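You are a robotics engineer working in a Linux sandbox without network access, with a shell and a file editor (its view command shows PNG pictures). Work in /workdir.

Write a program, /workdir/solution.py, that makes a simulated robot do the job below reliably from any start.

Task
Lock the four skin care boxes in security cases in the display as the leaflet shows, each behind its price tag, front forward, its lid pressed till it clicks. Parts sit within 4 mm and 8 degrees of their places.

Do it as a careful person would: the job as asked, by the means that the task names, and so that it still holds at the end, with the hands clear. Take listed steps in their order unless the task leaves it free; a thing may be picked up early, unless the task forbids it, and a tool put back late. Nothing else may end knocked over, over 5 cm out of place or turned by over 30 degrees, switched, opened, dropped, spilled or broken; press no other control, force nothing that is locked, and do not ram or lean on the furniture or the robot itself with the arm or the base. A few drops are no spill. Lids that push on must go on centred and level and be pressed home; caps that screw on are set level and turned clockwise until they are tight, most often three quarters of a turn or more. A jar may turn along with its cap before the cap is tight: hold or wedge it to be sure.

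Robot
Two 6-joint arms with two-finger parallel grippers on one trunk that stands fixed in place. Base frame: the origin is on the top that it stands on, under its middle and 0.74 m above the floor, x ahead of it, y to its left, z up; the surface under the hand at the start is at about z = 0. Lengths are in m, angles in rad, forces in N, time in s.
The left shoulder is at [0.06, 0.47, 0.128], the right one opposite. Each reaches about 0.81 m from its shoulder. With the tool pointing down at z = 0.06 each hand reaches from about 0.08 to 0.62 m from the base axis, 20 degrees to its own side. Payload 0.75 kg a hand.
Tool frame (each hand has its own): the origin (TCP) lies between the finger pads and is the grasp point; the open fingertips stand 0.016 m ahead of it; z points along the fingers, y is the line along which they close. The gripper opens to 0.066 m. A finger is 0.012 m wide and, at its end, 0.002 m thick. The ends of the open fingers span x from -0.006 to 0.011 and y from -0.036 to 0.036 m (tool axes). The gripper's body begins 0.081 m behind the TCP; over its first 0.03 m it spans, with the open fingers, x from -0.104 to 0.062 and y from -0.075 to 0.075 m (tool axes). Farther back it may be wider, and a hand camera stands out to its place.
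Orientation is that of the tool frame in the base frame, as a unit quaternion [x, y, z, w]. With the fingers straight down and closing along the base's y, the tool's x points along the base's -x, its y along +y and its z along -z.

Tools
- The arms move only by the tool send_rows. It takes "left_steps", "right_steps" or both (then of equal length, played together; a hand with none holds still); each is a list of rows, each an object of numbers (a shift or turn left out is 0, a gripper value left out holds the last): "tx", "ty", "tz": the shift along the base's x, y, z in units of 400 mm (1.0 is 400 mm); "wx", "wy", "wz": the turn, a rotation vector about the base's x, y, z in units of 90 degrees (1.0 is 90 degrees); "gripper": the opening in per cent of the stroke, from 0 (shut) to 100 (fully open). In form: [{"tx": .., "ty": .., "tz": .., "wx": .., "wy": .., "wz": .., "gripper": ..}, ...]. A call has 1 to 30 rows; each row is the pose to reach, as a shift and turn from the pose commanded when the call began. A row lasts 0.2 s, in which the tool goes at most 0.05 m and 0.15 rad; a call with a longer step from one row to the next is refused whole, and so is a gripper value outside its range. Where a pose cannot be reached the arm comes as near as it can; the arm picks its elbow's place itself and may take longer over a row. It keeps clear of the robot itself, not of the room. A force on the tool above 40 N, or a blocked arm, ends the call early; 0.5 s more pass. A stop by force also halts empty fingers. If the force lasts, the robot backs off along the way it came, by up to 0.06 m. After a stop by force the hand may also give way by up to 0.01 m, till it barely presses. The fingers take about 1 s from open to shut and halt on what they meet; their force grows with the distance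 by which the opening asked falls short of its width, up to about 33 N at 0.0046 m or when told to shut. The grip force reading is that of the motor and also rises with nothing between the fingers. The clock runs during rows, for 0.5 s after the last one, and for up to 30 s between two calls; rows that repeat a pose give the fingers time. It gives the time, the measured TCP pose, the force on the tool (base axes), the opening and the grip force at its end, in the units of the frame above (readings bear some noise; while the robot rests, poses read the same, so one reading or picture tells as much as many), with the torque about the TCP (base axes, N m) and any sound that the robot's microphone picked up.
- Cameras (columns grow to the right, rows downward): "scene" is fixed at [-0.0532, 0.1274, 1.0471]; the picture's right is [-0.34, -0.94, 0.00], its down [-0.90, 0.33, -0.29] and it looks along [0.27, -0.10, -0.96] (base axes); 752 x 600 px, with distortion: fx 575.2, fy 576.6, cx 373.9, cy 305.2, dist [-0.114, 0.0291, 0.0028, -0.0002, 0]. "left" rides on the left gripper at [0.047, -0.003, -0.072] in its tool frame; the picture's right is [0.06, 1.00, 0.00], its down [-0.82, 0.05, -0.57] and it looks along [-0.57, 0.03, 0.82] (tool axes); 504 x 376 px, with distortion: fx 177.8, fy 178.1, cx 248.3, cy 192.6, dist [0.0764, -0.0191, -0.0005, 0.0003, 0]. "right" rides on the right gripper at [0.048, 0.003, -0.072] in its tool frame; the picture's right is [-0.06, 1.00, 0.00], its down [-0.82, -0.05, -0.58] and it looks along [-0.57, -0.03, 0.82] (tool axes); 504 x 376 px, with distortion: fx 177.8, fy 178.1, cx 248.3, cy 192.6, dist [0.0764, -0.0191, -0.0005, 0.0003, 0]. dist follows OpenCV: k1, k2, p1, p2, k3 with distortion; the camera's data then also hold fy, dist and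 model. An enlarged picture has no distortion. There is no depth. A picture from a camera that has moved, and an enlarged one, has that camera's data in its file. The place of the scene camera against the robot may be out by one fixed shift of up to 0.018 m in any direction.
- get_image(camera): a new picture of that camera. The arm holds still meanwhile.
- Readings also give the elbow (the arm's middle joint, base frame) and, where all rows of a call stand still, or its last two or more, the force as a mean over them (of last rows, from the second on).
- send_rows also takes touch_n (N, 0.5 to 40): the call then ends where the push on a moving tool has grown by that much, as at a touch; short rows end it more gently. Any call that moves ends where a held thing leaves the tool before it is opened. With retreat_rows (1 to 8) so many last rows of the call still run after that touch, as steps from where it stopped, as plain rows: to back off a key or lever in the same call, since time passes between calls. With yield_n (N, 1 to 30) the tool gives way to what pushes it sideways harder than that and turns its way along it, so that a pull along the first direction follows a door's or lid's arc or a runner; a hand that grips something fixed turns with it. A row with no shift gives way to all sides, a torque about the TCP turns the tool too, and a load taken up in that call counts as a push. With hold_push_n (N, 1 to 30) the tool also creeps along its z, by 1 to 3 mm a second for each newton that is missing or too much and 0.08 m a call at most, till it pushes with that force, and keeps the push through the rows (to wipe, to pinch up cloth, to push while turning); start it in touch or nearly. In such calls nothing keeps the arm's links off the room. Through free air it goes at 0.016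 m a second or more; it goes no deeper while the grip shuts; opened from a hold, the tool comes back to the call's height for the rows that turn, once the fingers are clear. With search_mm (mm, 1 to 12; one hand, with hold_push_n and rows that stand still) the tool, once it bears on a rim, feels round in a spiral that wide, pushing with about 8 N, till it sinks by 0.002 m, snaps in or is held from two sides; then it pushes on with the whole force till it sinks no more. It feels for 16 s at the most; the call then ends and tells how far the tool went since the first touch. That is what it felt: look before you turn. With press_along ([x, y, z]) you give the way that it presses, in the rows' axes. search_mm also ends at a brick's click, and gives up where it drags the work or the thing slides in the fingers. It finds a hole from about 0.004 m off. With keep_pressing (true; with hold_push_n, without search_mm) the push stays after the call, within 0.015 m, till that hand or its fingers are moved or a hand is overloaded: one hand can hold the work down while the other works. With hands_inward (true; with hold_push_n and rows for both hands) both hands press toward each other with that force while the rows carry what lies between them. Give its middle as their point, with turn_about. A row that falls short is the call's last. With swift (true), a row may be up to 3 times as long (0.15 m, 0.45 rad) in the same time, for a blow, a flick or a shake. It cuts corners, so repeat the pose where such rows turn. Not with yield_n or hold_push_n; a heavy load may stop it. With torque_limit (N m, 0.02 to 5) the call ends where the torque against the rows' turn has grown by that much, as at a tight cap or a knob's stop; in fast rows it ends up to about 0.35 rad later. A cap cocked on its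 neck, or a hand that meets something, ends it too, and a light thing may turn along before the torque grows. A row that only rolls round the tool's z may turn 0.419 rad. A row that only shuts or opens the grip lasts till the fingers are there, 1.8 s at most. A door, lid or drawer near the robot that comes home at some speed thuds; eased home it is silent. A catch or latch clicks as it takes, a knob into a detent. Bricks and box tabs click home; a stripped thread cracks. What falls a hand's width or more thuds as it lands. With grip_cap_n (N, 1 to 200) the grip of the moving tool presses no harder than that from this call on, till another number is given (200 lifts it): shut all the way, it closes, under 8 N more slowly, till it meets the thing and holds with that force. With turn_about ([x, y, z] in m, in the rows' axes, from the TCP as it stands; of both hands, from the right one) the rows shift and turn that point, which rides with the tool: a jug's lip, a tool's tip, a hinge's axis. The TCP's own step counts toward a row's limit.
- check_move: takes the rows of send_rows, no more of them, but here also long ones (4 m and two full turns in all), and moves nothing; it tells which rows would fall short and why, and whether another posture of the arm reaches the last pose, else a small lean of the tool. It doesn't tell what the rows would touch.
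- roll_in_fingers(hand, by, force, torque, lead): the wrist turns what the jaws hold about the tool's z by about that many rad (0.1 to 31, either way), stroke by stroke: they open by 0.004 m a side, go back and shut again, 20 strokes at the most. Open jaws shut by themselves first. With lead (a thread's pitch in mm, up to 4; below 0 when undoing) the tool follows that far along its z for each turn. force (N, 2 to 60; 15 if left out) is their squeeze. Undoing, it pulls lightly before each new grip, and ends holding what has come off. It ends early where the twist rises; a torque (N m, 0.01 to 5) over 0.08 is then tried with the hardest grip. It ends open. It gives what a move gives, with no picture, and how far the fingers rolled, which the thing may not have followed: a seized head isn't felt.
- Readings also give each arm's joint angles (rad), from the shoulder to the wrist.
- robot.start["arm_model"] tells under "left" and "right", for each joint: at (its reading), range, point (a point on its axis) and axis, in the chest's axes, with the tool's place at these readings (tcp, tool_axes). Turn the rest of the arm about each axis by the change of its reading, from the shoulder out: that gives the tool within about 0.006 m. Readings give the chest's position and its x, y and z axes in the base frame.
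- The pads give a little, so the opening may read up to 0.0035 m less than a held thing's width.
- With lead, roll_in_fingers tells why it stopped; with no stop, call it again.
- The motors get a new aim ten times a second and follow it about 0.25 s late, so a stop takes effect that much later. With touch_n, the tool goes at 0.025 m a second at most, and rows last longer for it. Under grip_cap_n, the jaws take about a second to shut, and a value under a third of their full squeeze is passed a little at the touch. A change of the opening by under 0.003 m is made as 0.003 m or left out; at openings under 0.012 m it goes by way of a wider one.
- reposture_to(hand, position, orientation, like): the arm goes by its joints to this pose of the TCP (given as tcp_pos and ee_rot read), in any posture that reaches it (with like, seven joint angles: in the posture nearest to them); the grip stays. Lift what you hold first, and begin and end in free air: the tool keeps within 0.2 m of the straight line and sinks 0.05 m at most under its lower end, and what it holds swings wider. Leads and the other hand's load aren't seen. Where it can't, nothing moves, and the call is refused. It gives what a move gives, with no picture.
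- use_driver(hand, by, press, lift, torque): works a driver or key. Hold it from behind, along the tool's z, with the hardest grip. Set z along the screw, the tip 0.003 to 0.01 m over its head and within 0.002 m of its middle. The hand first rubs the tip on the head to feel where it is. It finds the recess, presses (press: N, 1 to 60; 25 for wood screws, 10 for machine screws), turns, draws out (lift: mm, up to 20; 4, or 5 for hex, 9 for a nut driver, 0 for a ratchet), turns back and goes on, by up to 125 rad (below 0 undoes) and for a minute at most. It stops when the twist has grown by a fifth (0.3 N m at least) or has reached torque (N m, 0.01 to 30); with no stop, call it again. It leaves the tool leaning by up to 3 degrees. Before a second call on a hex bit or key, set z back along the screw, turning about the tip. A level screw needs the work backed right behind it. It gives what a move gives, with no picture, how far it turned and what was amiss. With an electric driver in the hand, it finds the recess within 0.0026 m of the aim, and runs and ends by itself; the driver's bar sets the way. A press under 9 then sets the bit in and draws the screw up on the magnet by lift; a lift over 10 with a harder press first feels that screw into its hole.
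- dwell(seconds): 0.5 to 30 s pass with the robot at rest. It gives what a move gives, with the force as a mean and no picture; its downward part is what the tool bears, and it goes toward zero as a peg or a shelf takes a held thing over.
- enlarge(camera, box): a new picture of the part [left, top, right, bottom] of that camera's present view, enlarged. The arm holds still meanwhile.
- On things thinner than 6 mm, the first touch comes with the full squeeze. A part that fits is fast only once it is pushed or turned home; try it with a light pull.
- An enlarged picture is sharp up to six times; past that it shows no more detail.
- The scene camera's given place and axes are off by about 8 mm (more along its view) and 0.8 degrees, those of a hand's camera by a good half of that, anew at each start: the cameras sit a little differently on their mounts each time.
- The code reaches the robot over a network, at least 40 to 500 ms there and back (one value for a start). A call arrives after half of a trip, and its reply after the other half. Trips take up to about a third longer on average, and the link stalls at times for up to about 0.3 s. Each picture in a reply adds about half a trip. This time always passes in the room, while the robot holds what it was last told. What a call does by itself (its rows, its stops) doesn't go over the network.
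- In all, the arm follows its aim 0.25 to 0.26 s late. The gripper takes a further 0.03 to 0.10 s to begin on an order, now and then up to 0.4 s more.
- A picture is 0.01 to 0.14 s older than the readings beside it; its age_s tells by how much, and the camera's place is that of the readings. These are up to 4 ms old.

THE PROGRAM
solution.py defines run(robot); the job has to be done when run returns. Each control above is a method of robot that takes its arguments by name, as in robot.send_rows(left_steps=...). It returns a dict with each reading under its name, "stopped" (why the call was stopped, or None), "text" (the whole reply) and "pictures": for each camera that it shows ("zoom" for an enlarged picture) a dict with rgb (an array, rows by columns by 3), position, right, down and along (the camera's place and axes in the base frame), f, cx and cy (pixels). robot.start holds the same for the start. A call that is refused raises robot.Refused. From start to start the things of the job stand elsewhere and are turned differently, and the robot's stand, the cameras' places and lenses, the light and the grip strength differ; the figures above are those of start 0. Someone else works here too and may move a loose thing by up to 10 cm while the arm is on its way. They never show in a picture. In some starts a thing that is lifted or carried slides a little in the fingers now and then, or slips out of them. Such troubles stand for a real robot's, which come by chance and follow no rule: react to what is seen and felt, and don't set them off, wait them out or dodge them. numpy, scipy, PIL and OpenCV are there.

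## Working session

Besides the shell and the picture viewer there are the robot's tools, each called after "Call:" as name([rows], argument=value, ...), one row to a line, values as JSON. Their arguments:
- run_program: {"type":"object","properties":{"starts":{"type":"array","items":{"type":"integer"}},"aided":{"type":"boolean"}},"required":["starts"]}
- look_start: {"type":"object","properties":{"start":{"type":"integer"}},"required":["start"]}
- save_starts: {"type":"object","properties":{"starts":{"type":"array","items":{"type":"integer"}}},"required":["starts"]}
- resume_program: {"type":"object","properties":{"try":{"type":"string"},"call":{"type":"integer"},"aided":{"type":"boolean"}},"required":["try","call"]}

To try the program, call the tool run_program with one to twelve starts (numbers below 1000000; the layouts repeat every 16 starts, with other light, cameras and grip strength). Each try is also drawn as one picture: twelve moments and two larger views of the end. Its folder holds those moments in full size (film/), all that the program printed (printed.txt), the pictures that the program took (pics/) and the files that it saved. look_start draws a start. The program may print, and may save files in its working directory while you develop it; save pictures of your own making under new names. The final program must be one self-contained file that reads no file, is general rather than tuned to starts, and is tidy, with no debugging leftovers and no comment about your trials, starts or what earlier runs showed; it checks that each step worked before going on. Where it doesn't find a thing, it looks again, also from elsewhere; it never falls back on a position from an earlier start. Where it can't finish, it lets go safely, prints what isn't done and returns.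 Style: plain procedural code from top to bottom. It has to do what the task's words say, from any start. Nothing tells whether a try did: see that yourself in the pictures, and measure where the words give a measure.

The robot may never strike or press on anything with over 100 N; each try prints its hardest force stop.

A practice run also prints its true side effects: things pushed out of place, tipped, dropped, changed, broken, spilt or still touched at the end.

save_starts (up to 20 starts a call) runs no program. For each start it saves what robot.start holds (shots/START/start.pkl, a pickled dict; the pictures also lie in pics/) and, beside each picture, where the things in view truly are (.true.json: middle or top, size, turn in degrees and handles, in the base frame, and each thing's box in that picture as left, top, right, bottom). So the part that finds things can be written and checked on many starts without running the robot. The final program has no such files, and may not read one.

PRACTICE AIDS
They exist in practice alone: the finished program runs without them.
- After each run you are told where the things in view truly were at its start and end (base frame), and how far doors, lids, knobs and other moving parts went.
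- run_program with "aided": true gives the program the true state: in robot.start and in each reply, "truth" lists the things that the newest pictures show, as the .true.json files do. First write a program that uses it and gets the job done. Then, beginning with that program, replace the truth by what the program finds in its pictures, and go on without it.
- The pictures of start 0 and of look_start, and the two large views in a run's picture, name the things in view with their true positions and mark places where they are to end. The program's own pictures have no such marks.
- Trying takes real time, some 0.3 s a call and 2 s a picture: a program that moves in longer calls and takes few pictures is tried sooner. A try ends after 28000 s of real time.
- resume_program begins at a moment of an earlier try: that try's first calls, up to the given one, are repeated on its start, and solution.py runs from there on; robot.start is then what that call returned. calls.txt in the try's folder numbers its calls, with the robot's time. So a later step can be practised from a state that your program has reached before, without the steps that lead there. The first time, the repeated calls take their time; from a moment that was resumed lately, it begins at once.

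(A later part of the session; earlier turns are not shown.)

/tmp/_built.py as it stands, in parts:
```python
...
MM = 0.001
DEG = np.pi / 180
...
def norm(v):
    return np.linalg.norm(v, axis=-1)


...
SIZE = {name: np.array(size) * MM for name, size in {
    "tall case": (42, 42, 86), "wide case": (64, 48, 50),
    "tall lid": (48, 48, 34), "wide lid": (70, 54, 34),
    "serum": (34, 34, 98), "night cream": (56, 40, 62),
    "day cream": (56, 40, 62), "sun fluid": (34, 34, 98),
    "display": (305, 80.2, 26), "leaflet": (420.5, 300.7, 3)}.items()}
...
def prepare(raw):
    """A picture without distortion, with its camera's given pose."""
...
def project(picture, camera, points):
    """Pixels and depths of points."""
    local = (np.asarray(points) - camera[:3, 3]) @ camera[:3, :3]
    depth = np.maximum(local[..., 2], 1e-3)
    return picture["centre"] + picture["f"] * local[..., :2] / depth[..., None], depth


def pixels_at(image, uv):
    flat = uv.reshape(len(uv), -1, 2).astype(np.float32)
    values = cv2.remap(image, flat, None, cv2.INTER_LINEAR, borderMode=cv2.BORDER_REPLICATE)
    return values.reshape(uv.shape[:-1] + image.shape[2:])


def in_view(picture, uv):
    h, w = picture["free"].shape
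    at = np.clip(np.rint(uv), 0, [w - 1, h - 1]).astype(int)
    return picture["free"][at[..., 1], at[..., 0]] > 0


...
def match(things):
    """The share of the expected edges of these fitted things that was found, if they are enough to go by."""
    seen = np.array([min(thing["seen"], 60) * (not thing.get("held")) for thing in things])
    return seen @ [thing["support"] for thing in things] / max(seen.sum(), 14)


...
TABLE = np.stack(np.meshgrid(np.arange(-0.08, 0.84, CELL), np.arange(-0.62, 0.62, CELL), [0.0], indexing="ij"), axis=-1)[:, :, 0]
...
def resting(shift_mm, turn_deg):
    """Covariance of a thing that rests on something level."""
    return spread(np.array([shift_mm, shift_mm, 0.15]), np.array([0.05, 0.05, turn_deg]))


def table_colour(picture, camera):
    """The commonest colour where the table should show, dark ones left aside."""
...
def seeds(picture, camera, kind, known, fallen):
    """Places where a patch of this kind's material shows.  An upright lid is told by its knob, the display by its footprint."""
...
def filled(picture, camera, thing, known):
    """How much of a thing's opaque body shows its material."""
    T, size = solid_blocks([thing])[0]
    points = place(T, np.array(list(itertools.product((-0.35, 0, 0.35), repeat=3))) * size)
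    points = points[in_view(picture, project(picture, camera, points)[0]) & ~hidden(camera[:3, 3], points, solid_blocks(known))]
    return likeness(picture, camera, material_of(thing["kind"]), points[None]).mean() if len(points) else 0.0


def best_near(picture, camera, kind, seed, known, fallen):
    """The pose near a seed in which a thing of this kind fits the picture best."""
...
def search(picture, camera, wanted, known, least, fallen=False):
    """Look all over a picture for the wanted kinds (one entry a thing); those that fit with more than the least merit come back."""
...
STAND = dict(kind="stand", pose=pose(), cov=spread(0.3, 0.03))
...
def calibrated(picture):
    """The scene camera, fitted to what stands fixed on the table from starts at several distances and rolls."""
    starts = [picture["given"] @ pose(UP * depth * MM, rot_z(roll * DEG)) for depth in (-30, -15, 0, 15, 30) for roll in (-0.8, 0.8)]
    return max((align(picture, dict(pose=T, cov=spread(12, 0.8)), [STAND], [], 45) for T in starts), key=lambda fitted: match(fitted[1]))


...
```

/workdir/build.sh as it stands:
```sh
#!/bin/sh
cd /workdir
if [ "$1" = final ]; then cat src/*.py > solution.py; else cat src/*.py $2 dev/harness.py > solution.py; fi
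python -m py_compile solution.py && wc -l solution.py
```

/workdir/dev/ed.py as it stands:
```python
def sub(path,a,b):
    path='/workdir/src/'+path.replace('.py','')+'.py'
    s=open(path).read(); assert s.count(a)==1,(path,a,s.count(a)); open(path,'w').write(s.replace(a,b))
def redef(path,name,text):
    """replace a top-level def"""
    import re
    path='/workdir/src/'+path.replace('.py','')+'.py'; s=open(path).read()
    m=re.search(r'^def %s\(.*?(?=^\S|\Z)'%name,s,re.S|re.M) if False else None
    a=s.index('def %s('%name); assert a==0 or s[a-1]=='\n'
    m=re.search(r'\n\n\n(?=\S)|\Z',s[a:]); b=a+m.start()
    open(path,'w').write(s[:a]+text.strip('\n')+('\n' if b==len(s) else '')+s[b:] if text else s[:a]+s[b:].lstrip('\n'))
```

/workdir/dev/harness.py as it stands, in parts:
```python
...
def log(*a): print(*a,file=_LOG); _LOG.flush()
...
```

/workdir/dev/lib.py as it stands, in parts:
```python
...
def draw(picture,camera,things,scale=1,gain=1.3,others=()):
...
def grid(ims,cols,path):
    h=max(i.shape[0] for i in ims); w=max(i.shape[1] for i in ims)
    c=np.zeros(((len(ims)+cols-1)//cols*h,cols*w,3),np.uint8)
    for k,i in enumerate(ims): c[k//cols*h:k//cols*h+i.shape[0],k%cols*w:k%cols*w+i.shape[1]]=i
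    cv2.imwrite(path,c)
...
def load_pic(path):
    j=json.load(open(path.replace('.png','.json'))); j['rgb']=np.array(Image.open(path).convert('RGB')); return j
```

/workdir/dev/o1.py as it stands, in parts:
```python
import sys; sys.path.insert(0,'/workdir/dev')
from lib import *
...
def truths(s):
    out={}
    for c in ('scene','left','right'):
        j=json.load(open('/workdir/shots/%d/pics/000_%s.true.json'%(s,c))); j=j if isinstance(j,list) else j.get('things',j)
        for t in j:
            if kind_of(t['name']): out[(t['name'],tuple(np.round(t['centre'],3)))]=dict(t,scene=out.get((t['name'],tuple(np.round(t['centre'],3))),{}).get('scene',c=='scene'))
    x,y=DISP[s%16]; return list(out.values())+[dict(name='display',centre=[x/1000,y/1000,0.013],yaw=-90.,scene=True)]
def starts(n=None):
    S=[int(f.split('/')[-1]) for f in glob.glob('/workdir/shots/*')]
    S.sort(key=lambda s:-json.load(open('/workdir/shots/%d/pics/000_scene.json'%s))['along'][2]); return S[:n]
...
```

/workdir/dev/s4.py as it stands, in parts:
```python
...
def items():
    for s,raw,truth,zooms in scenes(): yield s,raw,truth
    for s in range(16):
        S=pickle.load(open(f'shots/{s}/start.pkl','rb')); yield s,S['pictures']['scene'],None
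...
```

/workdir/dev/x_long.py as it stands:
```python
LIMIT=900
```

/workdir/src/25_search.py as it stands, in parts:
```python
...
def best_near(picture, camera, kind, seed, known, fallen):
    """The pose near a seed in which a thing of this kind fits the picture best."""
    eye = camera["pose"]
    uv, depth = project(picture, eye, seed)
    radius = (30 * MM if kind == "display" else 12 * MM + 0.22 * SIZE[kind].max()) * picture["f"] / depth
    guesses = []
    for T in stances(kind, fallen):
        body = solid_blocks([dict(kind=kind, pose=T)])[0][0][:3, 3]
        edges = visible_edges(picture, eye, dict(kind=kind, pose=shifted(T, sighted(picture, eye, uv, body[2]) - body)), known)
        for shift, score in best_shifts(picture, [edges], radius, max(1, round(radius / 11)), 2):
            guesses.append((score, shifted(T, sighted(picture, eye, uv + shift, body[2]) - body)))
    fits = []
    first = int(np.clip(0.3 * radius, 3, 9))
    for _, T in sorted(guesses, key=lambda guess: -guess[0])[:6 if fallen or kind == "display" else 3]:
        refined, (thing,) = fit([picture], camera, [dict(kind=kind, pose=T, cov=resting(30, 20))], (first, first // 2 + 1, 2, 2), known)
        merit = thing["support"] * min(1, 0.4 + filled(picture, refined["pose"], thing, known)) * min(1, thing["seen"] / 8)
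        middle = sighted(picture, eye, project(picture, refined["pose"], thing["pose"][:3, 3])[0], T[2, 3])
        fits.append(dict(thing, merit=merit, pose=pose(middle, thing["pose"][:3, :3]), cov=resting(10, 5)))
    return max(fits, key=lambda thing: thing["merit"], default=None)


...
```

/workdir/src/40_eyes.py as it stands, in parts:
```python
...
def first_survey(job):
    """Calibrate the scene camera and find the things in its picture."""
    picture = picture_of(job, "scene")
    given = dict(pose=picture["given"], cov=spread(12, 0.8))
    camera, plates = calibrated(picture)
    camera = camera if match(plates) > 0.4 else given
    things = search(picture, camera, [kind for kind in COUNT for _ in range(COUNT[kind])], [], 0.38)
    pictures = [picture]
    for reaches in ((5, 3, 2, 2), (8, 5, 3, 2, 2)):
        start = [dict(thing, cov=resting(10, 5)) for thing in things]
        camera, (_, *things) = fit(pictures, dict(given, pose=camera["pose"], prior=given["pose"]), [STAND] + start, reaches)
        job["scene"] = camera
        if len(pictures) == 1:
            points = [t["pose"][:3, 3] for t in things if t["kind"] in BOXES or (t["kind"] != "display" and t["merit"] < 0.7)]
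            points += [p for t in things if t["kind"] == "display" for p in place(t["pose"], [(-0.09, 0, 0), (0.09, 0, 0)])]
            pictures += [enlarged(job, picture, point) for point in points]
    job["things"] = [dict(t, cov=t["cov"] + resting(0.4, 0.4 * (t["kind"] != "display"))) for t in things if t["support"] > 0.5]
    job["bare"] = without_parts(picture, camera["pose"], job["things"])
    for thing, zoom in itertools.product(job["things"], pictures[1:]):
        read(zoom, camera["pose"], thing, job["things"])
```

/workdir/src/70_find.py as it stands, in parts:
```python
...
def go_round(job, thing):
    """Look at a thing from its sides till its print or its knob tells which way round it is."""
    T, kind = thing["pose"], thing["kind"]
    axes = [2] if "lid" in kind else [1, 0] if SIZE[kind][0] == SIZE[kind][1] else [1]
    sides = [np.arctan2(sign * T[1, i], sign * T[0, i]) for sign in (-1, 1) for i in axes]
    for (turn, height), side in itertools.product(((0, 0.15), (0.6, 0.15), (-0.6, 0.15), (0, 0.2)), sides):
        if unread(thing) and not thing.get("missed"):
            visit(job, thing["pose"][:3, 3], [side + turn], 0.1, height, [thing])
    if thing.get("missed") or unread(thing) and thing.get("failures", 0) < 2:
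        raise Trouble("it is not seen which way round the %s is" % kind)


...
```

```bash
cd /workdir && python - <<'EOF'
import sys; sys.path.insert(0,'/workdir/dev')
from ed import *
sub('70_find','for sign in (-1, 1) for i in axes]','for i in axes for sign in (-1, 1)]')
EOF
cat dev/o7.py dev/o1.py dev/fake.py | head -150; grep -n -A9 "def table_colour" /tmp/src_v6/25_search.py
```

```text
import sys; sys.path.insert(0,'/workdir/dev')
from o1 import *
class Rob:
    def __init__(s,r):
        s.r=r; s.f=sorted(glob.glob(r+'/pics/*_scene.png'))[1]; s.raw=load_pic(s.f); n=int(s.f.split('/')[-1][:3]); s.z=[]
        while glob.glob(r+'/pics/%03d_zoom.png'%(n+1+len(s.z))): s.z.append(load_pic(r+'/pics/%03d_zoom.png'%(n+1+len(s.z))))
        s.P=prepare(s.raw); s.fake=0; s.n=0
    def get_image(s,camera): return dict(pictures=dict(scene=s.raw))
    def enlarge(s,camera,box):
        P=s.P; c=(np.array(box[:2])+box[2:])/2; k=752/(box[2]-box[0]); s.n+=1
        K=np.array([[P['f'],0,P['centre'][0]],[0,s.raw['fy'],P['centre'][1]],[0,0,1]])
        c=cv2.undistortPoints(c.reshape(1,1,2).astype(float),K,np.array(s.raw['dist'],float)).ravel()*P['f']+P['centre']
        for z in s.z:
            if norm(P['centre']+(np.array([376,300])-[z['cx'],z['cy']])/z['f']*P['f']-c)<120/k: return dict(pictures=dict(zoom=z))
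        s.fake+=1; M=np.array([[k,0,376-k*c[0]],[0,k,300-k*c[1]]]); cc=M@np.r_[P['centre'],1]
        return dict(pictures=dict(zoom=dict({a:s.raw[a] for a in('position','right','down','along')},f=P['f']*k,cx=cc[0],cy=cc[1],rgb=cv2.warpAffine(P['rgb'],M,(752,600),flags=cv2.INTER_CUBIC))))
def one(r):
    s=int(r.split('start')[-1]); t0=time.time(); R=Rob(r)
    job=dict(robot=R,things=[],reply={})
    for h in HANDS: T=best_berth(h,R.P) if int(r.split('/')[-1][:3])>24 else berths(h)[0]; job['reply'][h+'_tcp_pos']=T[:3,3]; job['reply'][h+'_ee_rot']=Rotation.from_matrix(T[:3,:3]).as_quat()
    first_survey(job)
    pickle.dump((R.P,job['scene'],job['things']),open('/tmp/o4_%d.pkl'%s,'wb'))
    return report(s,job['things'],'zooms %d/%d %.0fs'%(R.fake,R.n,time.time()-t0))
import o1
_t=o1.truths
def truths(s): return _t(s if glob.glob('/workdir/shots/%d'%s) else s%16)
o1.truths=truths
if __name__=='__main__':
    cv2.setNumThreads(1)
    with mp.Pool(2) as p:
        for r in p.imap(one,sorted(sum((glob.glob('/workdir/runs/'+a) for a in sys.argv[1:]),[]))): print(r,flush=True)
import sys; sys.path.insert(0,'/workdir/dev')
from lib import *
import multiprocessing as mp
DISP=[(215,10),(215,10),(265,10),(265,60),(265,10),(265,60),(265,10),(265,60),(265,60),(265,-40),(215,10),(215,10),(215,-40),(265,-40),(165,-40),(265,60)]
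def truths(s):
    out={}
    for c in ('scene','left','right'):
        j=json.load(open('/workdir/shots/%d/pics/000_%s.true.json'%(s,c))); j=j if isinstance(j,list) else j.get('things',j)
        for t in j:
            if kind_of(t['name']): out[(t['name'],tuple(np.round(t['centre'],3)))]=dict(t,scene=out.get((t['name'],tuple(np.round(t['centre'],3))),{}).get('scene',c=='scene'))
    x,y=DISP[s%16]; return list(out.values())+[dict(name='display',centre=[x/1000,y/1000,0.013],yaw=-90.,scene=True)]
def starts(n=None):
    S=[int(f.split('/')[-1]) for f in glob.glob('/workdir/shots/*')]
    S.sort(key=lambda s:-json.load(open('/workdir/shots/%d/pics/000_scene.json'%s))['along'][2]); return S[:n]
def report(s,things,extra=''):
    T=truths(s); errs=[]; miss=[]; used=[]
    for t in T:
        k=kind_of(t['name'])
        if k=='leaflet':
            extra+=' leaf%s'%[tuple(np.round((f['pose'][:2,3]-t['centre'][:2])/MM).astype(int).tolist())+(round(float(f["support"]),2),) for f in things if f['kind']==k]; continue
        c=[f for f in things if f['kind']==k and norm(f['pose'][:2,3]-t['centre'][:2])<0.04]
        if c: errs.append((c[0]['pose'][:2,3]-t['centre'][:2])/MM); used.append(c[0])
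        else: miss.append(''.join(w[0] for w in k.split())+('' if t['scene'] else '(hid)'))
    false=['%s(%.0f,%.0f)'%(''.join(w[0] for w in f['kind'].split()),*(f['pose'][:2,3]/MM)) for f in things if f['kind'] not in('display','leaflet') and not among(f,used)]
    D=[f for f in things if f['kind']=='display']; errs=np.array(errs).reshape(-1,2)
    el=np.degrees(np.arcsin(-json.load(open((glob.glob('/workdir/shots/%d/pics/000_scene.json'%s)+glob.glob('/workdir/runs/*_start%d/pics/000_scene.json'%s))[0]))['along'][2]))
    return '%d el%.0f n%d mean%s max%.0f D%s L%d miss %s false %s %s'%(s,el,len(errs),errs.mean(0).round(0) if len(errs) else '',norm(errs).max() if len(errs) else 0,(D[0]['pose'][:2,3]/MM).round(0) if D else None,any(f['kind']=='leaflet' for f in things),miss,false,extra)
def one(s):
    st=pickle.load(open('/workdir/shots/%d/start.pkl'%s,'rb')); t0=time.time()
    picture=prepare(st['pictures']['scene'])
    given=dict(pose=picture['given'],cov=spread(12,0.8))
    camera,plates=align(picture,given,[STAND],[],45); m=match(plates)
    camera=camera if m>0.4 else given
    things=search(picture,camera,[k for k in COUNT for _ in range(COUNT[k])],[])
    for reaches in ((5,3,2,2),(8,5,3,2,2)):
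        camera,(_,*things)=fit([picture],dict(given,pose=camera['pose'],prior=given['pose']),[STAND]+[dict(t,cov=resting(10,5)) for t in things],reaches)
    return report(s,[t for t in things if t['support']>0.5],'plates %.2f %.0fs'%(m,time.time()-t0))
if __name__=='__main__':
    cv2.setNumThreads(1)
    with mp.Pool(2) as p:
        for r in p.imap(one,starts(int(sys.argv[1]))): print(r,flush=True)
from lib import *
class Replay:
    def __init__(s,L): s.L=L; s.start=L['start']; s.n=0
    def get_image(s,camera): return dict(pictures=dict(scene=s.L['scene']))
    def enlarge(s,camera,box):
        P=prepare(s.L['scene']); c=(np.array(box[:2])+box[2:])/2; s.n+=1
        z=min(s.L['zooms'],key=lambda z:norm(project(P,P['given'],np.array(z['position'])+np.array(z['along'])+np.array(z['right'])*(376-z['cx'])/z['f']+np.array(z['down'])*(300-z['cy'])/z['f'])[0]-c))
        return dict(pictures=dict(zoom=z))
def new_job(robot):
    job=dict(robot=robot,reply=robot.start)
    for h in HANDS: job[h]=dict(errors=np.zeros(26),doubt=np.diag(ERROR_SIZE**2),looked_at=np.zeros(6),load=None,failed=[])
    return job
28:def table_colour(picture, camera):
29-    uv, depth = project(picture, camera, TABLE[25:150:2, 25:-25:2])
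30-    colours = pixels_at(picture["rgb"], uv)[in_view(picture, uv) & (depth > 0.02)]
31-    warmth = (colours[:, 0] - colours[:, 2]) / (colours.sum(axis=1) + 1)
32-    plain = (warmth > 0.04) & (warmth < 0.2) & (colours[:, 1] > colours[:, 2])
33-    return np.median(colours[plain], axis=0) if plain.sum() > 20 else np.array([130.0, 118.0, 96.0])
34-
35-
36-def likeness(picture, camera, material, points):
37-    """How much the picture shows this material at these points, from 0 to 1."""
```

```bash
cd /workdir && cat > dev/tc.py <<'EOF'
import sys; sys.path.insert(0,'/workdir/dev')
from lib import *
def old(picture,camera):
    uv, depth = project(picture, camera, TABLE[25:150:2, 25:-25:2])
    colours = pixels_at(picture["rgb"], uv)[in_view(picture, uv) & (depth > 0.02)]
    warmth = (colours[:, 0] - colours[:, 2]) / (colours.sum(axis=1) + 1)
    plain = (warmth > 0.04) & (warmth < 0.2) & (colours[:, 1] > colours[:, 2])
    return np.median(colours[plain], axis=0) if plain.sum() > 20 else np.array([130.0, 118.0, 96.0])
files=sorted(glob.glob('/workdir/shots/*/pics/000_*.png'))+[sorted(glob.glob(r+'/pics/*_scene.png'))[1] for r in sorted(glob.glob('/workdir/runs/0[23][14]_*')) if len(glob.glob(r+'/pics/*_scene.png'))>1]
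for cam in ('scene','left'):
    rows=[]
    for f in files:
        if not f.endswith(cam+'.png'): continue
        P=prepare(load_pic(f)); a,b=old(P,P['given']),table_colour(P,P['given']); r=b/a
        rows.append((norm(r/r.mean()-1),r.mean(),f[9:],a,b))
    print(cam,len(rows),'hue diff pct',np.percentile([r[0] for r in rows],[50,90,99]),'light',np.percentile([r[1] for r in rows],[1,10,50,90,99]))
    for r in sorted(rows,key=lambda r:-r[0])[:6]+sorted(rows,key=lambda r:-abs(np.log(r[1])))[:6]: print('  %.3f %.2f'%r[:2],*r[2:])
EOF
OMP_NUM_THREADS=1 python dev/tc.py
```

```text
scene 212 hue diff pct [0.006 0.014 0.188] light [1.002 1.009 1.022 1.047 1.249]
  0.215 1.65 runs/024_start115/pics/004_scene.png [79.329 69.41  58.543] [108.448 119.817 108.204]
  0.194 1.65 runs/034_start115/pics/006_scene.png [78.442 70.142 59.507] [109.481 120.863 108.838]
  0.190 1.05 shots/228/pics/000_scene.png [130. 118.  96.] [118.479 124.367 114.654]
  0.174 1.26 shots/296/pics/000_scene.png [83.292 90.002 65.697] [101.335 102.408  94.444]
  0.041 1.07 shots/339/pics/000_scene.png [101.558  99.399  87.503] [105.875 106.418  96.718]
  0.027 0.98 shots/277/pics/000_scene.png [123.419 123.435 107.898] [119.507 120.577 108.415]
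  0.194 1.65 runs/034_start115/pics/006_scene.png [78.442 70.142 59.507] [109.481 120.863 108.838]
  0.215 1.65 runs/024_start115/pics/004_scene.png [79.329 69.41  58.543] [108.448 119.817 108.204]
  0.174 1.26 shots/296/pics/000_scene.png [83.292 90.002 65.697] [101.335 102.408  94.444]
  0.002 1.13 shots/295/pics/000_scene.png [113.651  96.071  71.753] [128.054 107.957  80.9  ]
  0.026 1.09 shots/263/pics/000_scene.png [123.059 102.201  79.837] [135.966 112.82   85.349]
  0.041 1.07 shots/339/pics/000_scene.png [101.558  99.399  87.503] [105.875 106.418  96.718]
left 176 hue diff pct [0.004 0.012 0.022] light [0.996 1.014 1.032 1.062 1.095]
  0.287 1.68 shots/271/pics/000_left.png [70.05  64.333 47.265] [ 94.952 106.389  96.249]
  0.028 0.99 shots/322/pics/000_left.png [116.809 117.459 102.136] [113.878 115.089 103.244]
  0.020 1.07 shots/210/pics/000_left.png [107.718  93.86   74.092] [116.684 101.028  78.072]
  0.020 1.07 shots/200/pics/000_left.png [108.95   94.819  75.152] [117.589 101.435  78.886]
  0.017 1.03 shots/314/pics/000_left.png [126.723 112.113  90.487] [131.613 115.203  91.785]
  0.017 1.06 shots/296/pics/000_left.png [97.18  97.192 84.187] [102.135 102.53   90.431]
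  0.287 1.68 shots/271/pics/000_left.png [70.05  64.333 47.265] [ 94.952 106.389  96.249]
  0.004 1.11 shots/352/pics/000_left.png [101.977  95.319  76.078] [113.48  106.028  85.061]
  0.008 1.09 shots/289/pics/000_left.png [154.636 136.277 103.753] [169.11  148.611 112.203]
  0.005 1.08 shots/351/pics/000_left.png [128.505 115.897  91.55 ] [138.854 125.174  98.357]
  0.007 1.08 shots/15/pics/000_left.png [101.521  94.643  76.079] [109.908 102.113  81.558]
  0.004 1.08 shots/230/pics/000_left.png [100.207  93.891  77.676] [108.316 101.035  83.449]
```

```bash
cd /workdir && python - <<'EOF'
import glob,json,numpy as np
L=set()
for f in glob.glob('shots/*/pics/000_scene.true.json'):
    j=json.load(open(f)); j=j if isinstance(j,list) else j.get('things',j)
    for t in j:
        if 'leaflet' in t['name']: L.add((tuple(np.round(t['centre'],2)),round(t['yaw'])))
print(sorted(L))
EOF
OMP_NUM_THREADS=1 python dev/o7.py '034_*'
```

```text
[((np.float64(0.5), np.float64(0.02), np.float64(0.13)), -94), ((np.float64(0.52), np.float64(-0.09), np.float64(0.13)), -79), ((np.float64(0.52), np.float64(-0.06), np.float64(0.13)), -91), ((np.float64(0.54), np.float64(-0.13), np.float64(0.13)), -71), ((np.float64(0.55), np.float64(-0.06), np.float64(0.13)), -88), ((np.float64(0.58), np.float64(-0.05), np.float64(0.13)), -86), ((np.float64(0.58), np.float64(-0.03), np.float64(0.13)), -79), ((np.float64(0.58), np.float64(0.1), np.float64(0.13)), -89), ((np.float64(0.58), np.float64(0.14), np.float64(0.13)), -92), ((np.float64(0.58), np.float64(0.14), np.float64(0.13)), -88), ((np.float64(0.59), np.float64(-0.1), np.float64(0.13)), -86), ((np.float64(0.59), np.float64(0.03), np.float64(0.13)), -109), ((np.float64(0.59), np.float64(0.17), np.float64(0.13)), -71), ((np.float64(0.61), np.float64(-0.02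), np.float64(0.13)), -72), ((np.float64(0.61), np.float64(0.01), np.float64(0.13)), -90), ((np.float64(0.62), np.float64(0.09), np.float64(0.13)), -100)]
113 el37 n12 mean[1. 1.] max3 D[216.  10.] L1 miss ['s'] false [] zooms 0/7 5s leaf[(-19, -6, 1.0)]
115 el36 n6 mean[ 1. -0.] max3 DNone L1 miss ['tc', 'wc', 'wc', 'dc', 'sf', 'wl', 'd'] false [] zooms 7/9 4s leaf[(-18, -2, 0.99)]
207 el36 n11 mean[ 2. -1.] max5 D[267.  60.] L0 miss ['wc', 'wc'] false [] zooms 4/8 5s leaf[]
218 el34 n10 mean[1. 1.] max4 D[215.  11.] L1 miss ['tc', 'wc', 'tl'] false [] zooms 0/7 3s leaf[(-18, 3, 0.86)]
223 el19 n10 mean[2. 1.] max7 D[266.  62.] L1 miss ['tc', 'wc', 'wc'] false [] zooms 9/10 5s leaf[(-17, 0, 0.79)]
235 el37 n10 mean[ 1. -1.] max2 D[216.  10.] L1 miss ['nc', 'dc', 'tl'] false [] zooms 0/6 3s leaf[(-19, -1, 0.94)]
243 el78 n12 mean[ 0. -0.] max1 D[265.  60.] L1 miss ['wc'] false [] zooms 3/6 4s leaf[(-19, -1, 0.88)]
264 el41 n10 mean[ 1. -0.] max3 D[266.  59.] L1 miss ['tc', 'wc', 'wc'] false [] zooms 3/7 4s leaf[(-17, -6, 0.82)]
279 el34 n9 mean[ 0. -1.] max3 DNone L1 miss ['tc', 'wc', 'wc', 'd'] false [] zooms 2/7 4s leaf[(-18, 5, 0.92)]
299 el24 n9 mean[ 1. -0.] max4 D[216.  10.] L1 miss ['wc', 'tl', 'wl', 'tl'] false [] zooms 3/9 5s leaf[(-18, -1, 0.97)]
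330 el24 n10 mean[ 1. -0.] max2 D[216.  11.] L1 miss ['tc', 'wc', 'wl'] false [] zooms 6/10 5s leaf[(-19, 1, 0.88)]
356 el29 n8 mean[0. 1.] max2 D[265.  10.] L1 miss ['tc', 's', 'wc', 'nc', 'tc'] false [] zooms 0/9 4s leaf[(-18, -5, 1.0)]
```

```bash
cd /workdir && cat > /tmp/t.py <<'EOF'
import sys; sys.path.insert(0,'/workdir/dev')
from lib import *
ims=[]
for r in ('034_start207','034_start115'):
    f=sorted(glob.glob('/workdir/runs/'+r+'/pics/*_scene.png'))[1]
    P=prepare(load_pic(f)); cam,pl=calibrated(P); print(r,match(pl),table_colour(P,cam['pose']))
    out=[]
    for kind in ('leaflet','display'):
        for s in seeds(P,cam['pose'],kind,[],False):
            t=best_near(P,cam,kind,s,[],False)
            print(kind,s,t and (t['pose'][:3,3],round(t['merit'],2),round(t['support'],2),round(t['seen']),round(filled(P,cam['pose'],t,[]),2))); out+=[t] if t else []
    ims.append(draw(P,cam['pose'],[max([t for t in out if t['kind']==k],key=lambda t:t['merit']) for k in ('leaflet','display') if any(t['kind']==k for t in out)]+[STAND]))
grid(ims,2,'/workdir/view/a.png')
EOF
OMP_NUM_THREADS=1 python /tmp/t.py
```

```text
034_start207 0.8738590527941417 [100.053  90.284  71.008]
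leaflet [0.664 0.028 0.135] (array([ 0.533, -0.04 ,  0.135]), np.float64(0.56), np.float64(0.56), 176, np.float64(0.79))
display [0.276 0.064 0.013] (array([0.265, 0.06 , 0.013]), np.float64(0.76), np.float64(0.76), 193, np.float64(0.72))
display [0.032 0.072 0.013] (array([0.021, 0.056, 0.013]), np.float64(0.12), np.float64(0.12), 222, np.float64(0.71))
display [ 0.56  -0.076  0.013] (array([ 0.538, -0.112,  0.013]), np.float64(0.17), np.float64(0.2), 195, np.float64(0.42))
display [0.048 0.156 0.013] (array([0.039, 0.115, 0.013]), np.float64(0.1), np.float64(0.11), 209, np.float64(0.49))
034_start115 0.8072547670702532 [109.739 121.121 109.021]
leaflet [0.628 0.216 0.135] (array([0.566, 0.141, 0.135]), 1, 1, 94, np.float64(0.7))
display [0.272 0.032 0.013] (array([0.265, 0.06 , 0.013]), np.float64(0.8), np.float64(0.8), 119, np.float64(0.68))
display [ 0.036 -0.212  0.013] (array([ 0.038, -0.2  ,  0.013]), np.float64(0.1), np.float64(0.1), 172, np.float64(1.0))
display [ 0.128 -0.24   0.013] (array([ 0.143, -0.224,  0.013]), np.float64(0.13), np.float64(0.13), 148, np.float64(0.68))
display [0.796 0.048 0.013] (array([0.786, 0.033, 0.013]), np.float64(0.15), np.float64(0.15), 117, np.float64(0.8))
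```

View /workdir/view/a.png

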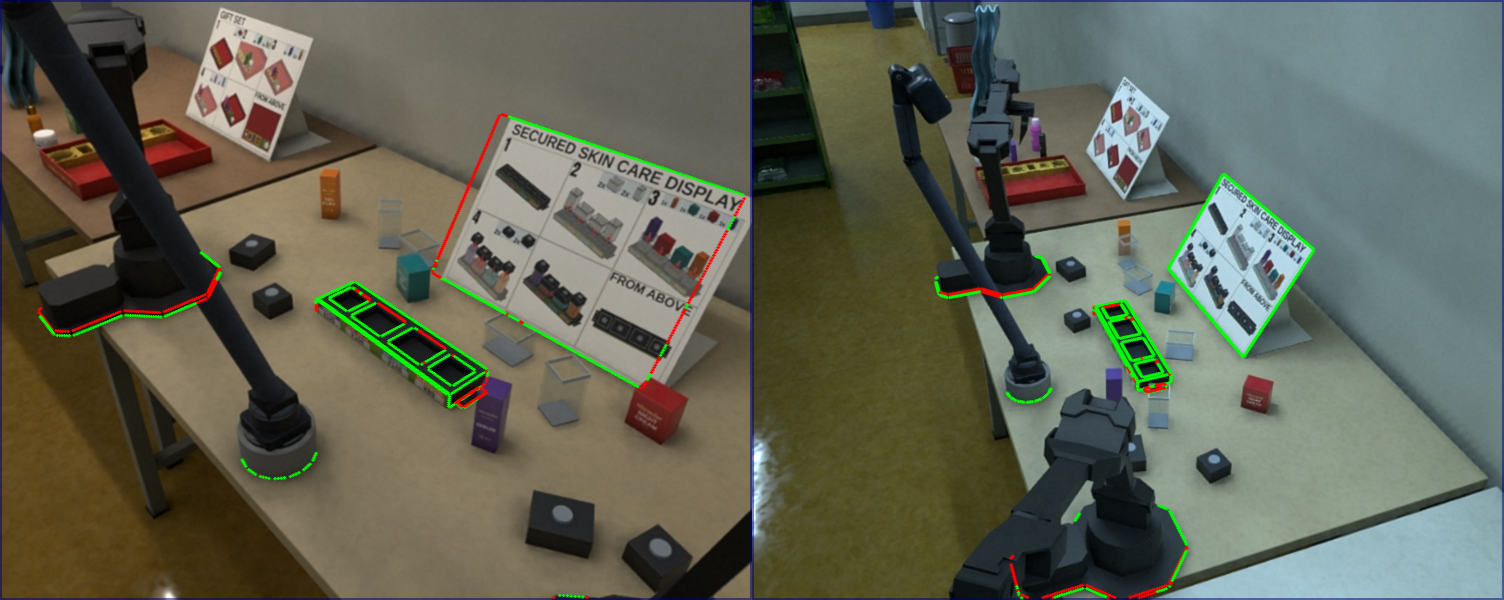

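```bash
cd /workdir && cat > dev/lf.py <<'EOF'
import sys; sys.path.insert(0,'/workdir/dev')
from o1 import *
import os
def one(s):
    f='/tmp/cal_%d.pkl'%s
    P=prepare(load_pic('/workdir/shots/%d/pics/000_scene.png'%s))
    if not os.path.exists(f): pickle.dump(calibrated(P)[0],open(f,'wb'))
    cam=pickle.load(open(f,'rb'))
    T=[t for q in range(s%16,360,16) if glob.glob('/workdir/shots/%d'%q) for t in truths(q) if 'leaflet' in t['name']][0]
    F=search(P,cam,['leaflet'],[],0.2)
    if not F: return s,0,999,0
    t=F[0]; d=t['pose'][:2,3]-T['centre'][:2]+0.019*np.array([np.cos(T['yaw']*DEG+np.pi/2),np.sin(T['yaw']*DEG+np.pi/2)])
    return s,round(float(t['merit']),2),round(float(norm(d)/MM)),round(t['seen'])
if __name__=='__main__':
    cv2.setNumThreads(1)
    with mp.Pool(2) as p: R=p.map(one,starts())
    print(len(R),'good',sum(r[1]>0.5 and r[2]<15 for r in R)); print([r for r in R if not(r[1]>0.5 and r[2]<15)])
EOF
time OMP_NUM_THREADS=1 python dev/lf.py
```

```text
176 good 161
[(299, 0, 999, 0), (330, 0.51, 21, 154), (250, 0, 999, 0), (202, 0, 999, 0), (207, 0.32, 3, 172), (346, 0.37, 4, 155), (347, 0.41, 2, 145), (311, 0.37, 203, 122), (259, 0.39, 34, 135), (313, 0.39, 116, 144), (204, 0.49, 46, 133), (343, 0.52, 32, 148), (262, 0.46, 11, 178), (203, 0.58, 34, 164), (345, 0.38, 86, 98)]
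real	0m48.551s
user	1m32.504s
sys	0m1.693s
```

```bash
cd /workdir && python - <<'EOF'
import sys; sys.path.insert(0,'/workdir/dev')
from ed import *
sub('25_search','''    radius = (30 * MM if kind == "display" else 12 * MM + 0.22 * SIZE[kind].max()) * picture["f"] / depth''','''    radius = {"display": 0.03, "leaflet": 0.17}.get(kind, 12 * MM + 0.22 * SIZE[kind].max()) * picture["f"] / depth''')
sub('25_search','''[:6 if fallen or kind == "display" else 3]''','''[:6 if fallen or kind in ("display", "leaflet") else 3]''')
EOF
time OMP_NUM_THREADS=1 python dev/lf.py
```

```text
176 good 162
[(223, 0.62, 16, 162), (299, 0, 999, 0), (330, 0, 999, 0), (250, 0.4, 7, 150), (202, 0, 999, 0), (207, 0.35, 24, 176), (346, 0.37, 4, 155), (347, 0, 999, 0), (311, 0.37, 203, 122), (313, 0.53, 24, 157), (204, 0.48, 45, 133), (296, 0.5, 23, 157), (292, 0.34, 83, 104), (345, 0.39, 86, 98)]
real	0m30.065s
user	0m56.380s
sys	0m1.622s
```

```bash
cd /workdir && cat > dev/lf2.py <<'EOF'
import sys; sys.path.insert(0,'/workdir/dev')
from o1 import *
import os
def truth_of(s): return [t for q in range(s%16,360,16) if glob.glob('/workdir/shots/%d'%q) for t in truths(q) if 'leaflet' in t['name']][0]
def res(s,F):
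    if not F: return s,0,999,0
    T=truth_of(s); t=F[0]; d=t['pose'][:2,3]-T['centre'][:2]+0.019*np.array([np.cos(T['yaw']*DEG+np.pi/2),np.sin(T['yaw']*DEG+np.pi/2)])
    return s,round(float(t['merit']),2),round(float(norm(d)/MM)),round(t['seen'])
def one(a):
    s,r=a; f='/tmp/cal2_%d.pkl'%s
    P=prepare(load_pic(sorted(glob.glob(r+'/pics/*_scene.png'))[1]))
    if not os.path.exists(f): pickle.dump(calibrated(P)[0],open(f,'wb'))
    return res(s,search(P,pickle.load(open(f,'rb')),['leaflet'],[],0.2))
if __name__=='__main__':
    cv2.setNumThreads(1)
    D={int(r.split('start')[-1]):r for r in sorted(glob.glob('/workdir/runs/0[1-9]*_start*')) if len(glob.glob(r+'/pics/*_scene.png'))>1}
    with mp.Pool(2) as p: R=p.map(one,D.items())
    print(len(R),'good',sum(r[1]>0.5 and r[2]<15 for r in R)); print([r for r in R if not(r[1]>0.5 and r[2]<15)])
EOF
time OMP_NUM_THREADS=1 python dev/lf2.py
sed -i 's/"leaflet": 0.17/"leaflet": 0.13/' src/25_search.py; OMP_NUM_THREADS=1 python dev/lf2.py;  OMP_NUM_THREADS=1 python dev/lf.py
```

```text
57 good 54
[(202, 0.47, 58, 163), (207, 0.41, 8, 171), (330, 0.37, 49, 163)]
57 good 56
[(207, 0.56, 22, 164)]
176 good 162
[(223, 0.37, 92, 166), (299, 0.25, 164, 177), (330, 0.51, 21, 154), (298, 0.42, 10, 152), (250, 0.25, 5, 147), (202, 0.21, 107, 171), (207, 0.32, 3, 172), (346, 0.37, 4, 155), (347, 0.41, 2, 145), (311, 0.46, 54, 137), (313, 0.33, 108, 145), (343, 0.54, 25, 148), (203, 0.58, 34, 164), (345, 0.38, 86, 98)]
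real	0m19.585s
user	0m34.455s
sys	0m0.701s
```

```bash
cd /workdir && python - <<'EOF'
import sys; sys.path.insert(0,'/workdir/dev')
from ed import *
sub('40_eyes','''    job["things"] = [dict(t, cov=t["cov"] + resting(0.4, 0.4 * (t["kind"] != "display"))) for t in things if t["support"] > 0.5]
''','''    things = [t for t in things if t["support"] > (0.3 if t["kind"] == "leaflet" else 0.5)]
    job["things"] = [dict(t, cov=t["cov"] + resting(0.4, 0.4 * (t["kind"] != "display"))) for t in things]
''')
EOF
./build.sh dev dev/x_long.py; OMP_NUM_THREADS=1 python dev/h1.py '033_*' 2>&1 | tail -20
```

```text
2234 solution.py
    missed: d@007/118 d@008/108
218 tc:4 s:6 wc:6 nc:4 wc:2 dc:6 tc:5 sf:5 tl:5 wl:5 wl:7 tl:4 l:0 d:6 FALSE ['001:l(695,39)m0.88/42', '002:tc(268,-330)m0.66/15', '002:l(565,-79)m0.67/24', '009:tc(320,215)m0.80/17'] 30s
    missed: tc@004/32 wc@009/33 nc@010/33 wl@004/37 d@001/133 d@005/182
223 tc:3 s:7 wc:3 nc:3 wc:5 dc:7 tc:3 sf:2 tl:3 wl:4 wl:5 tl:3 l:0 d:7 FALSE ['006:tc(522,267)m0.72/12'] 28s
    missed: nc@010/39 tc@004/35 d@001/110 d@005/215
235 tc:5 s:5 wc:7 nc:6 wc:5 dc:6 tc:3 sf:4 tl:5 wl:5 wl:6 tl:2 l:0 d:7 FALSE ['001:l(729,-61)m0.94/36', '008:tc(53,196)m0.68/14', '008:tc(53,196)m0.68/14'] 31s
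    missed: tc@004/36 tl@009/33 tl@011/45 d@001/99
264 tc:4 s:6 wc:4 nc:4 wc:5 dc:6 tc:3 sf:2 tl:4 wl:3 wl:6 tl:5 l:0 d:6 FALSE ['006:wc(340,425)m0.87/38', '007:wc(606,363)m1.00/9', '007:wc(606,363)m1.00/9', '010:wc(807,-376)m0.72/7', '010:wc(807,-376)m0.72/7'] 30s
    missed: d@001/150 d@002/163 d@005/205
279 tc:2 s:5 wc:6 nc:3 wc:3 dc:7 tc:2 sf:3 tl:5 wl:4 wl:5 tl:3 l:0 d:6 FALSE ['001:l(699,21)m0.75/40', '003:tc(249,116)m0.69/32', '003:tc(249,116)m0.69/32', '010:tc(600,-173)m0.92/12', '010:tc(600,-173)m0.92/12'] 30s
    missed: nc@009/52 nc@010/45 tc@004/32 d@001/72 d@007/118 d@008/107
282 tc:5 s:6 wc:4 nc:4 wc:4 dc:5 tc:6 sf:5 tl:5 wl:4 wl:3 tl:5 l:0 d:4 FALSE ['001:l(680,50)m0.78/47', '002:wc(248,-340)m0.65/23', '005:wl(266,-308)m0.68/14', '009:wc(323,224)m0.80/17', '010:wl(254,-318)m0.68/26', '010:wl(254,-318)m0.68/26'] 31s
    missed: wc@007/38 nc@010/34 wc@005/32 dc@004/41 wl@004/33 wl@012/48 d@001/121 d@005/182 d@006/108 d@007/117
299 tc:5 s:5 wc:5 nc:5 wc:5 dc:6 tc:3 sf:4 tl:6 wl:5 wl:5 tl:3 l:0 d:6 FALSE ['001:l(700,-70)m0.88/38', '003:tc(230,420)m0.77/12', '003:tc(230,420)m0.77/12', '008:tc(53,196)m0.84/14', '008:tc(53,196)m0.84/14'] 33s
    missed: wc@002/48 wc@009/44 wc@005/32 tc@004/38 d@001/111 d@005/188
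356 tc:4 s:5 wc:5 nc:2 wc:2 dc:6 tc:4 sf:3 tl:5 wl:3 wl:2 tl:6 l:1 d:7 FALSE ['001:l(823,10)m0.95/37'] 29s
    missed: s@008/34 nc@009/56 nc@010/35 wl@010/43 d@006/64 d@008/105
359 tc:3 s:4 wc:5 nc:4 wc:5 dc:7 tc:2 sf:3 tl:4 wl:4 wl:5 tl:4 l:0 d:7 FALSE ['010:tc(600,-169)m1.00/10', '010:tc(600,-169)m1.00/10'] 27s
    missed: s@008/33 nc@009/54 tc@004/31 d@008/100
{'tc': '79/88', 's': '36/38', 'wc': '107/113', 'nc': '32/41', 'dc': '63/65', 'sf': '34/35', 'tl': '81/87', 'wl': '92/99', 'd': '73/100'}
```

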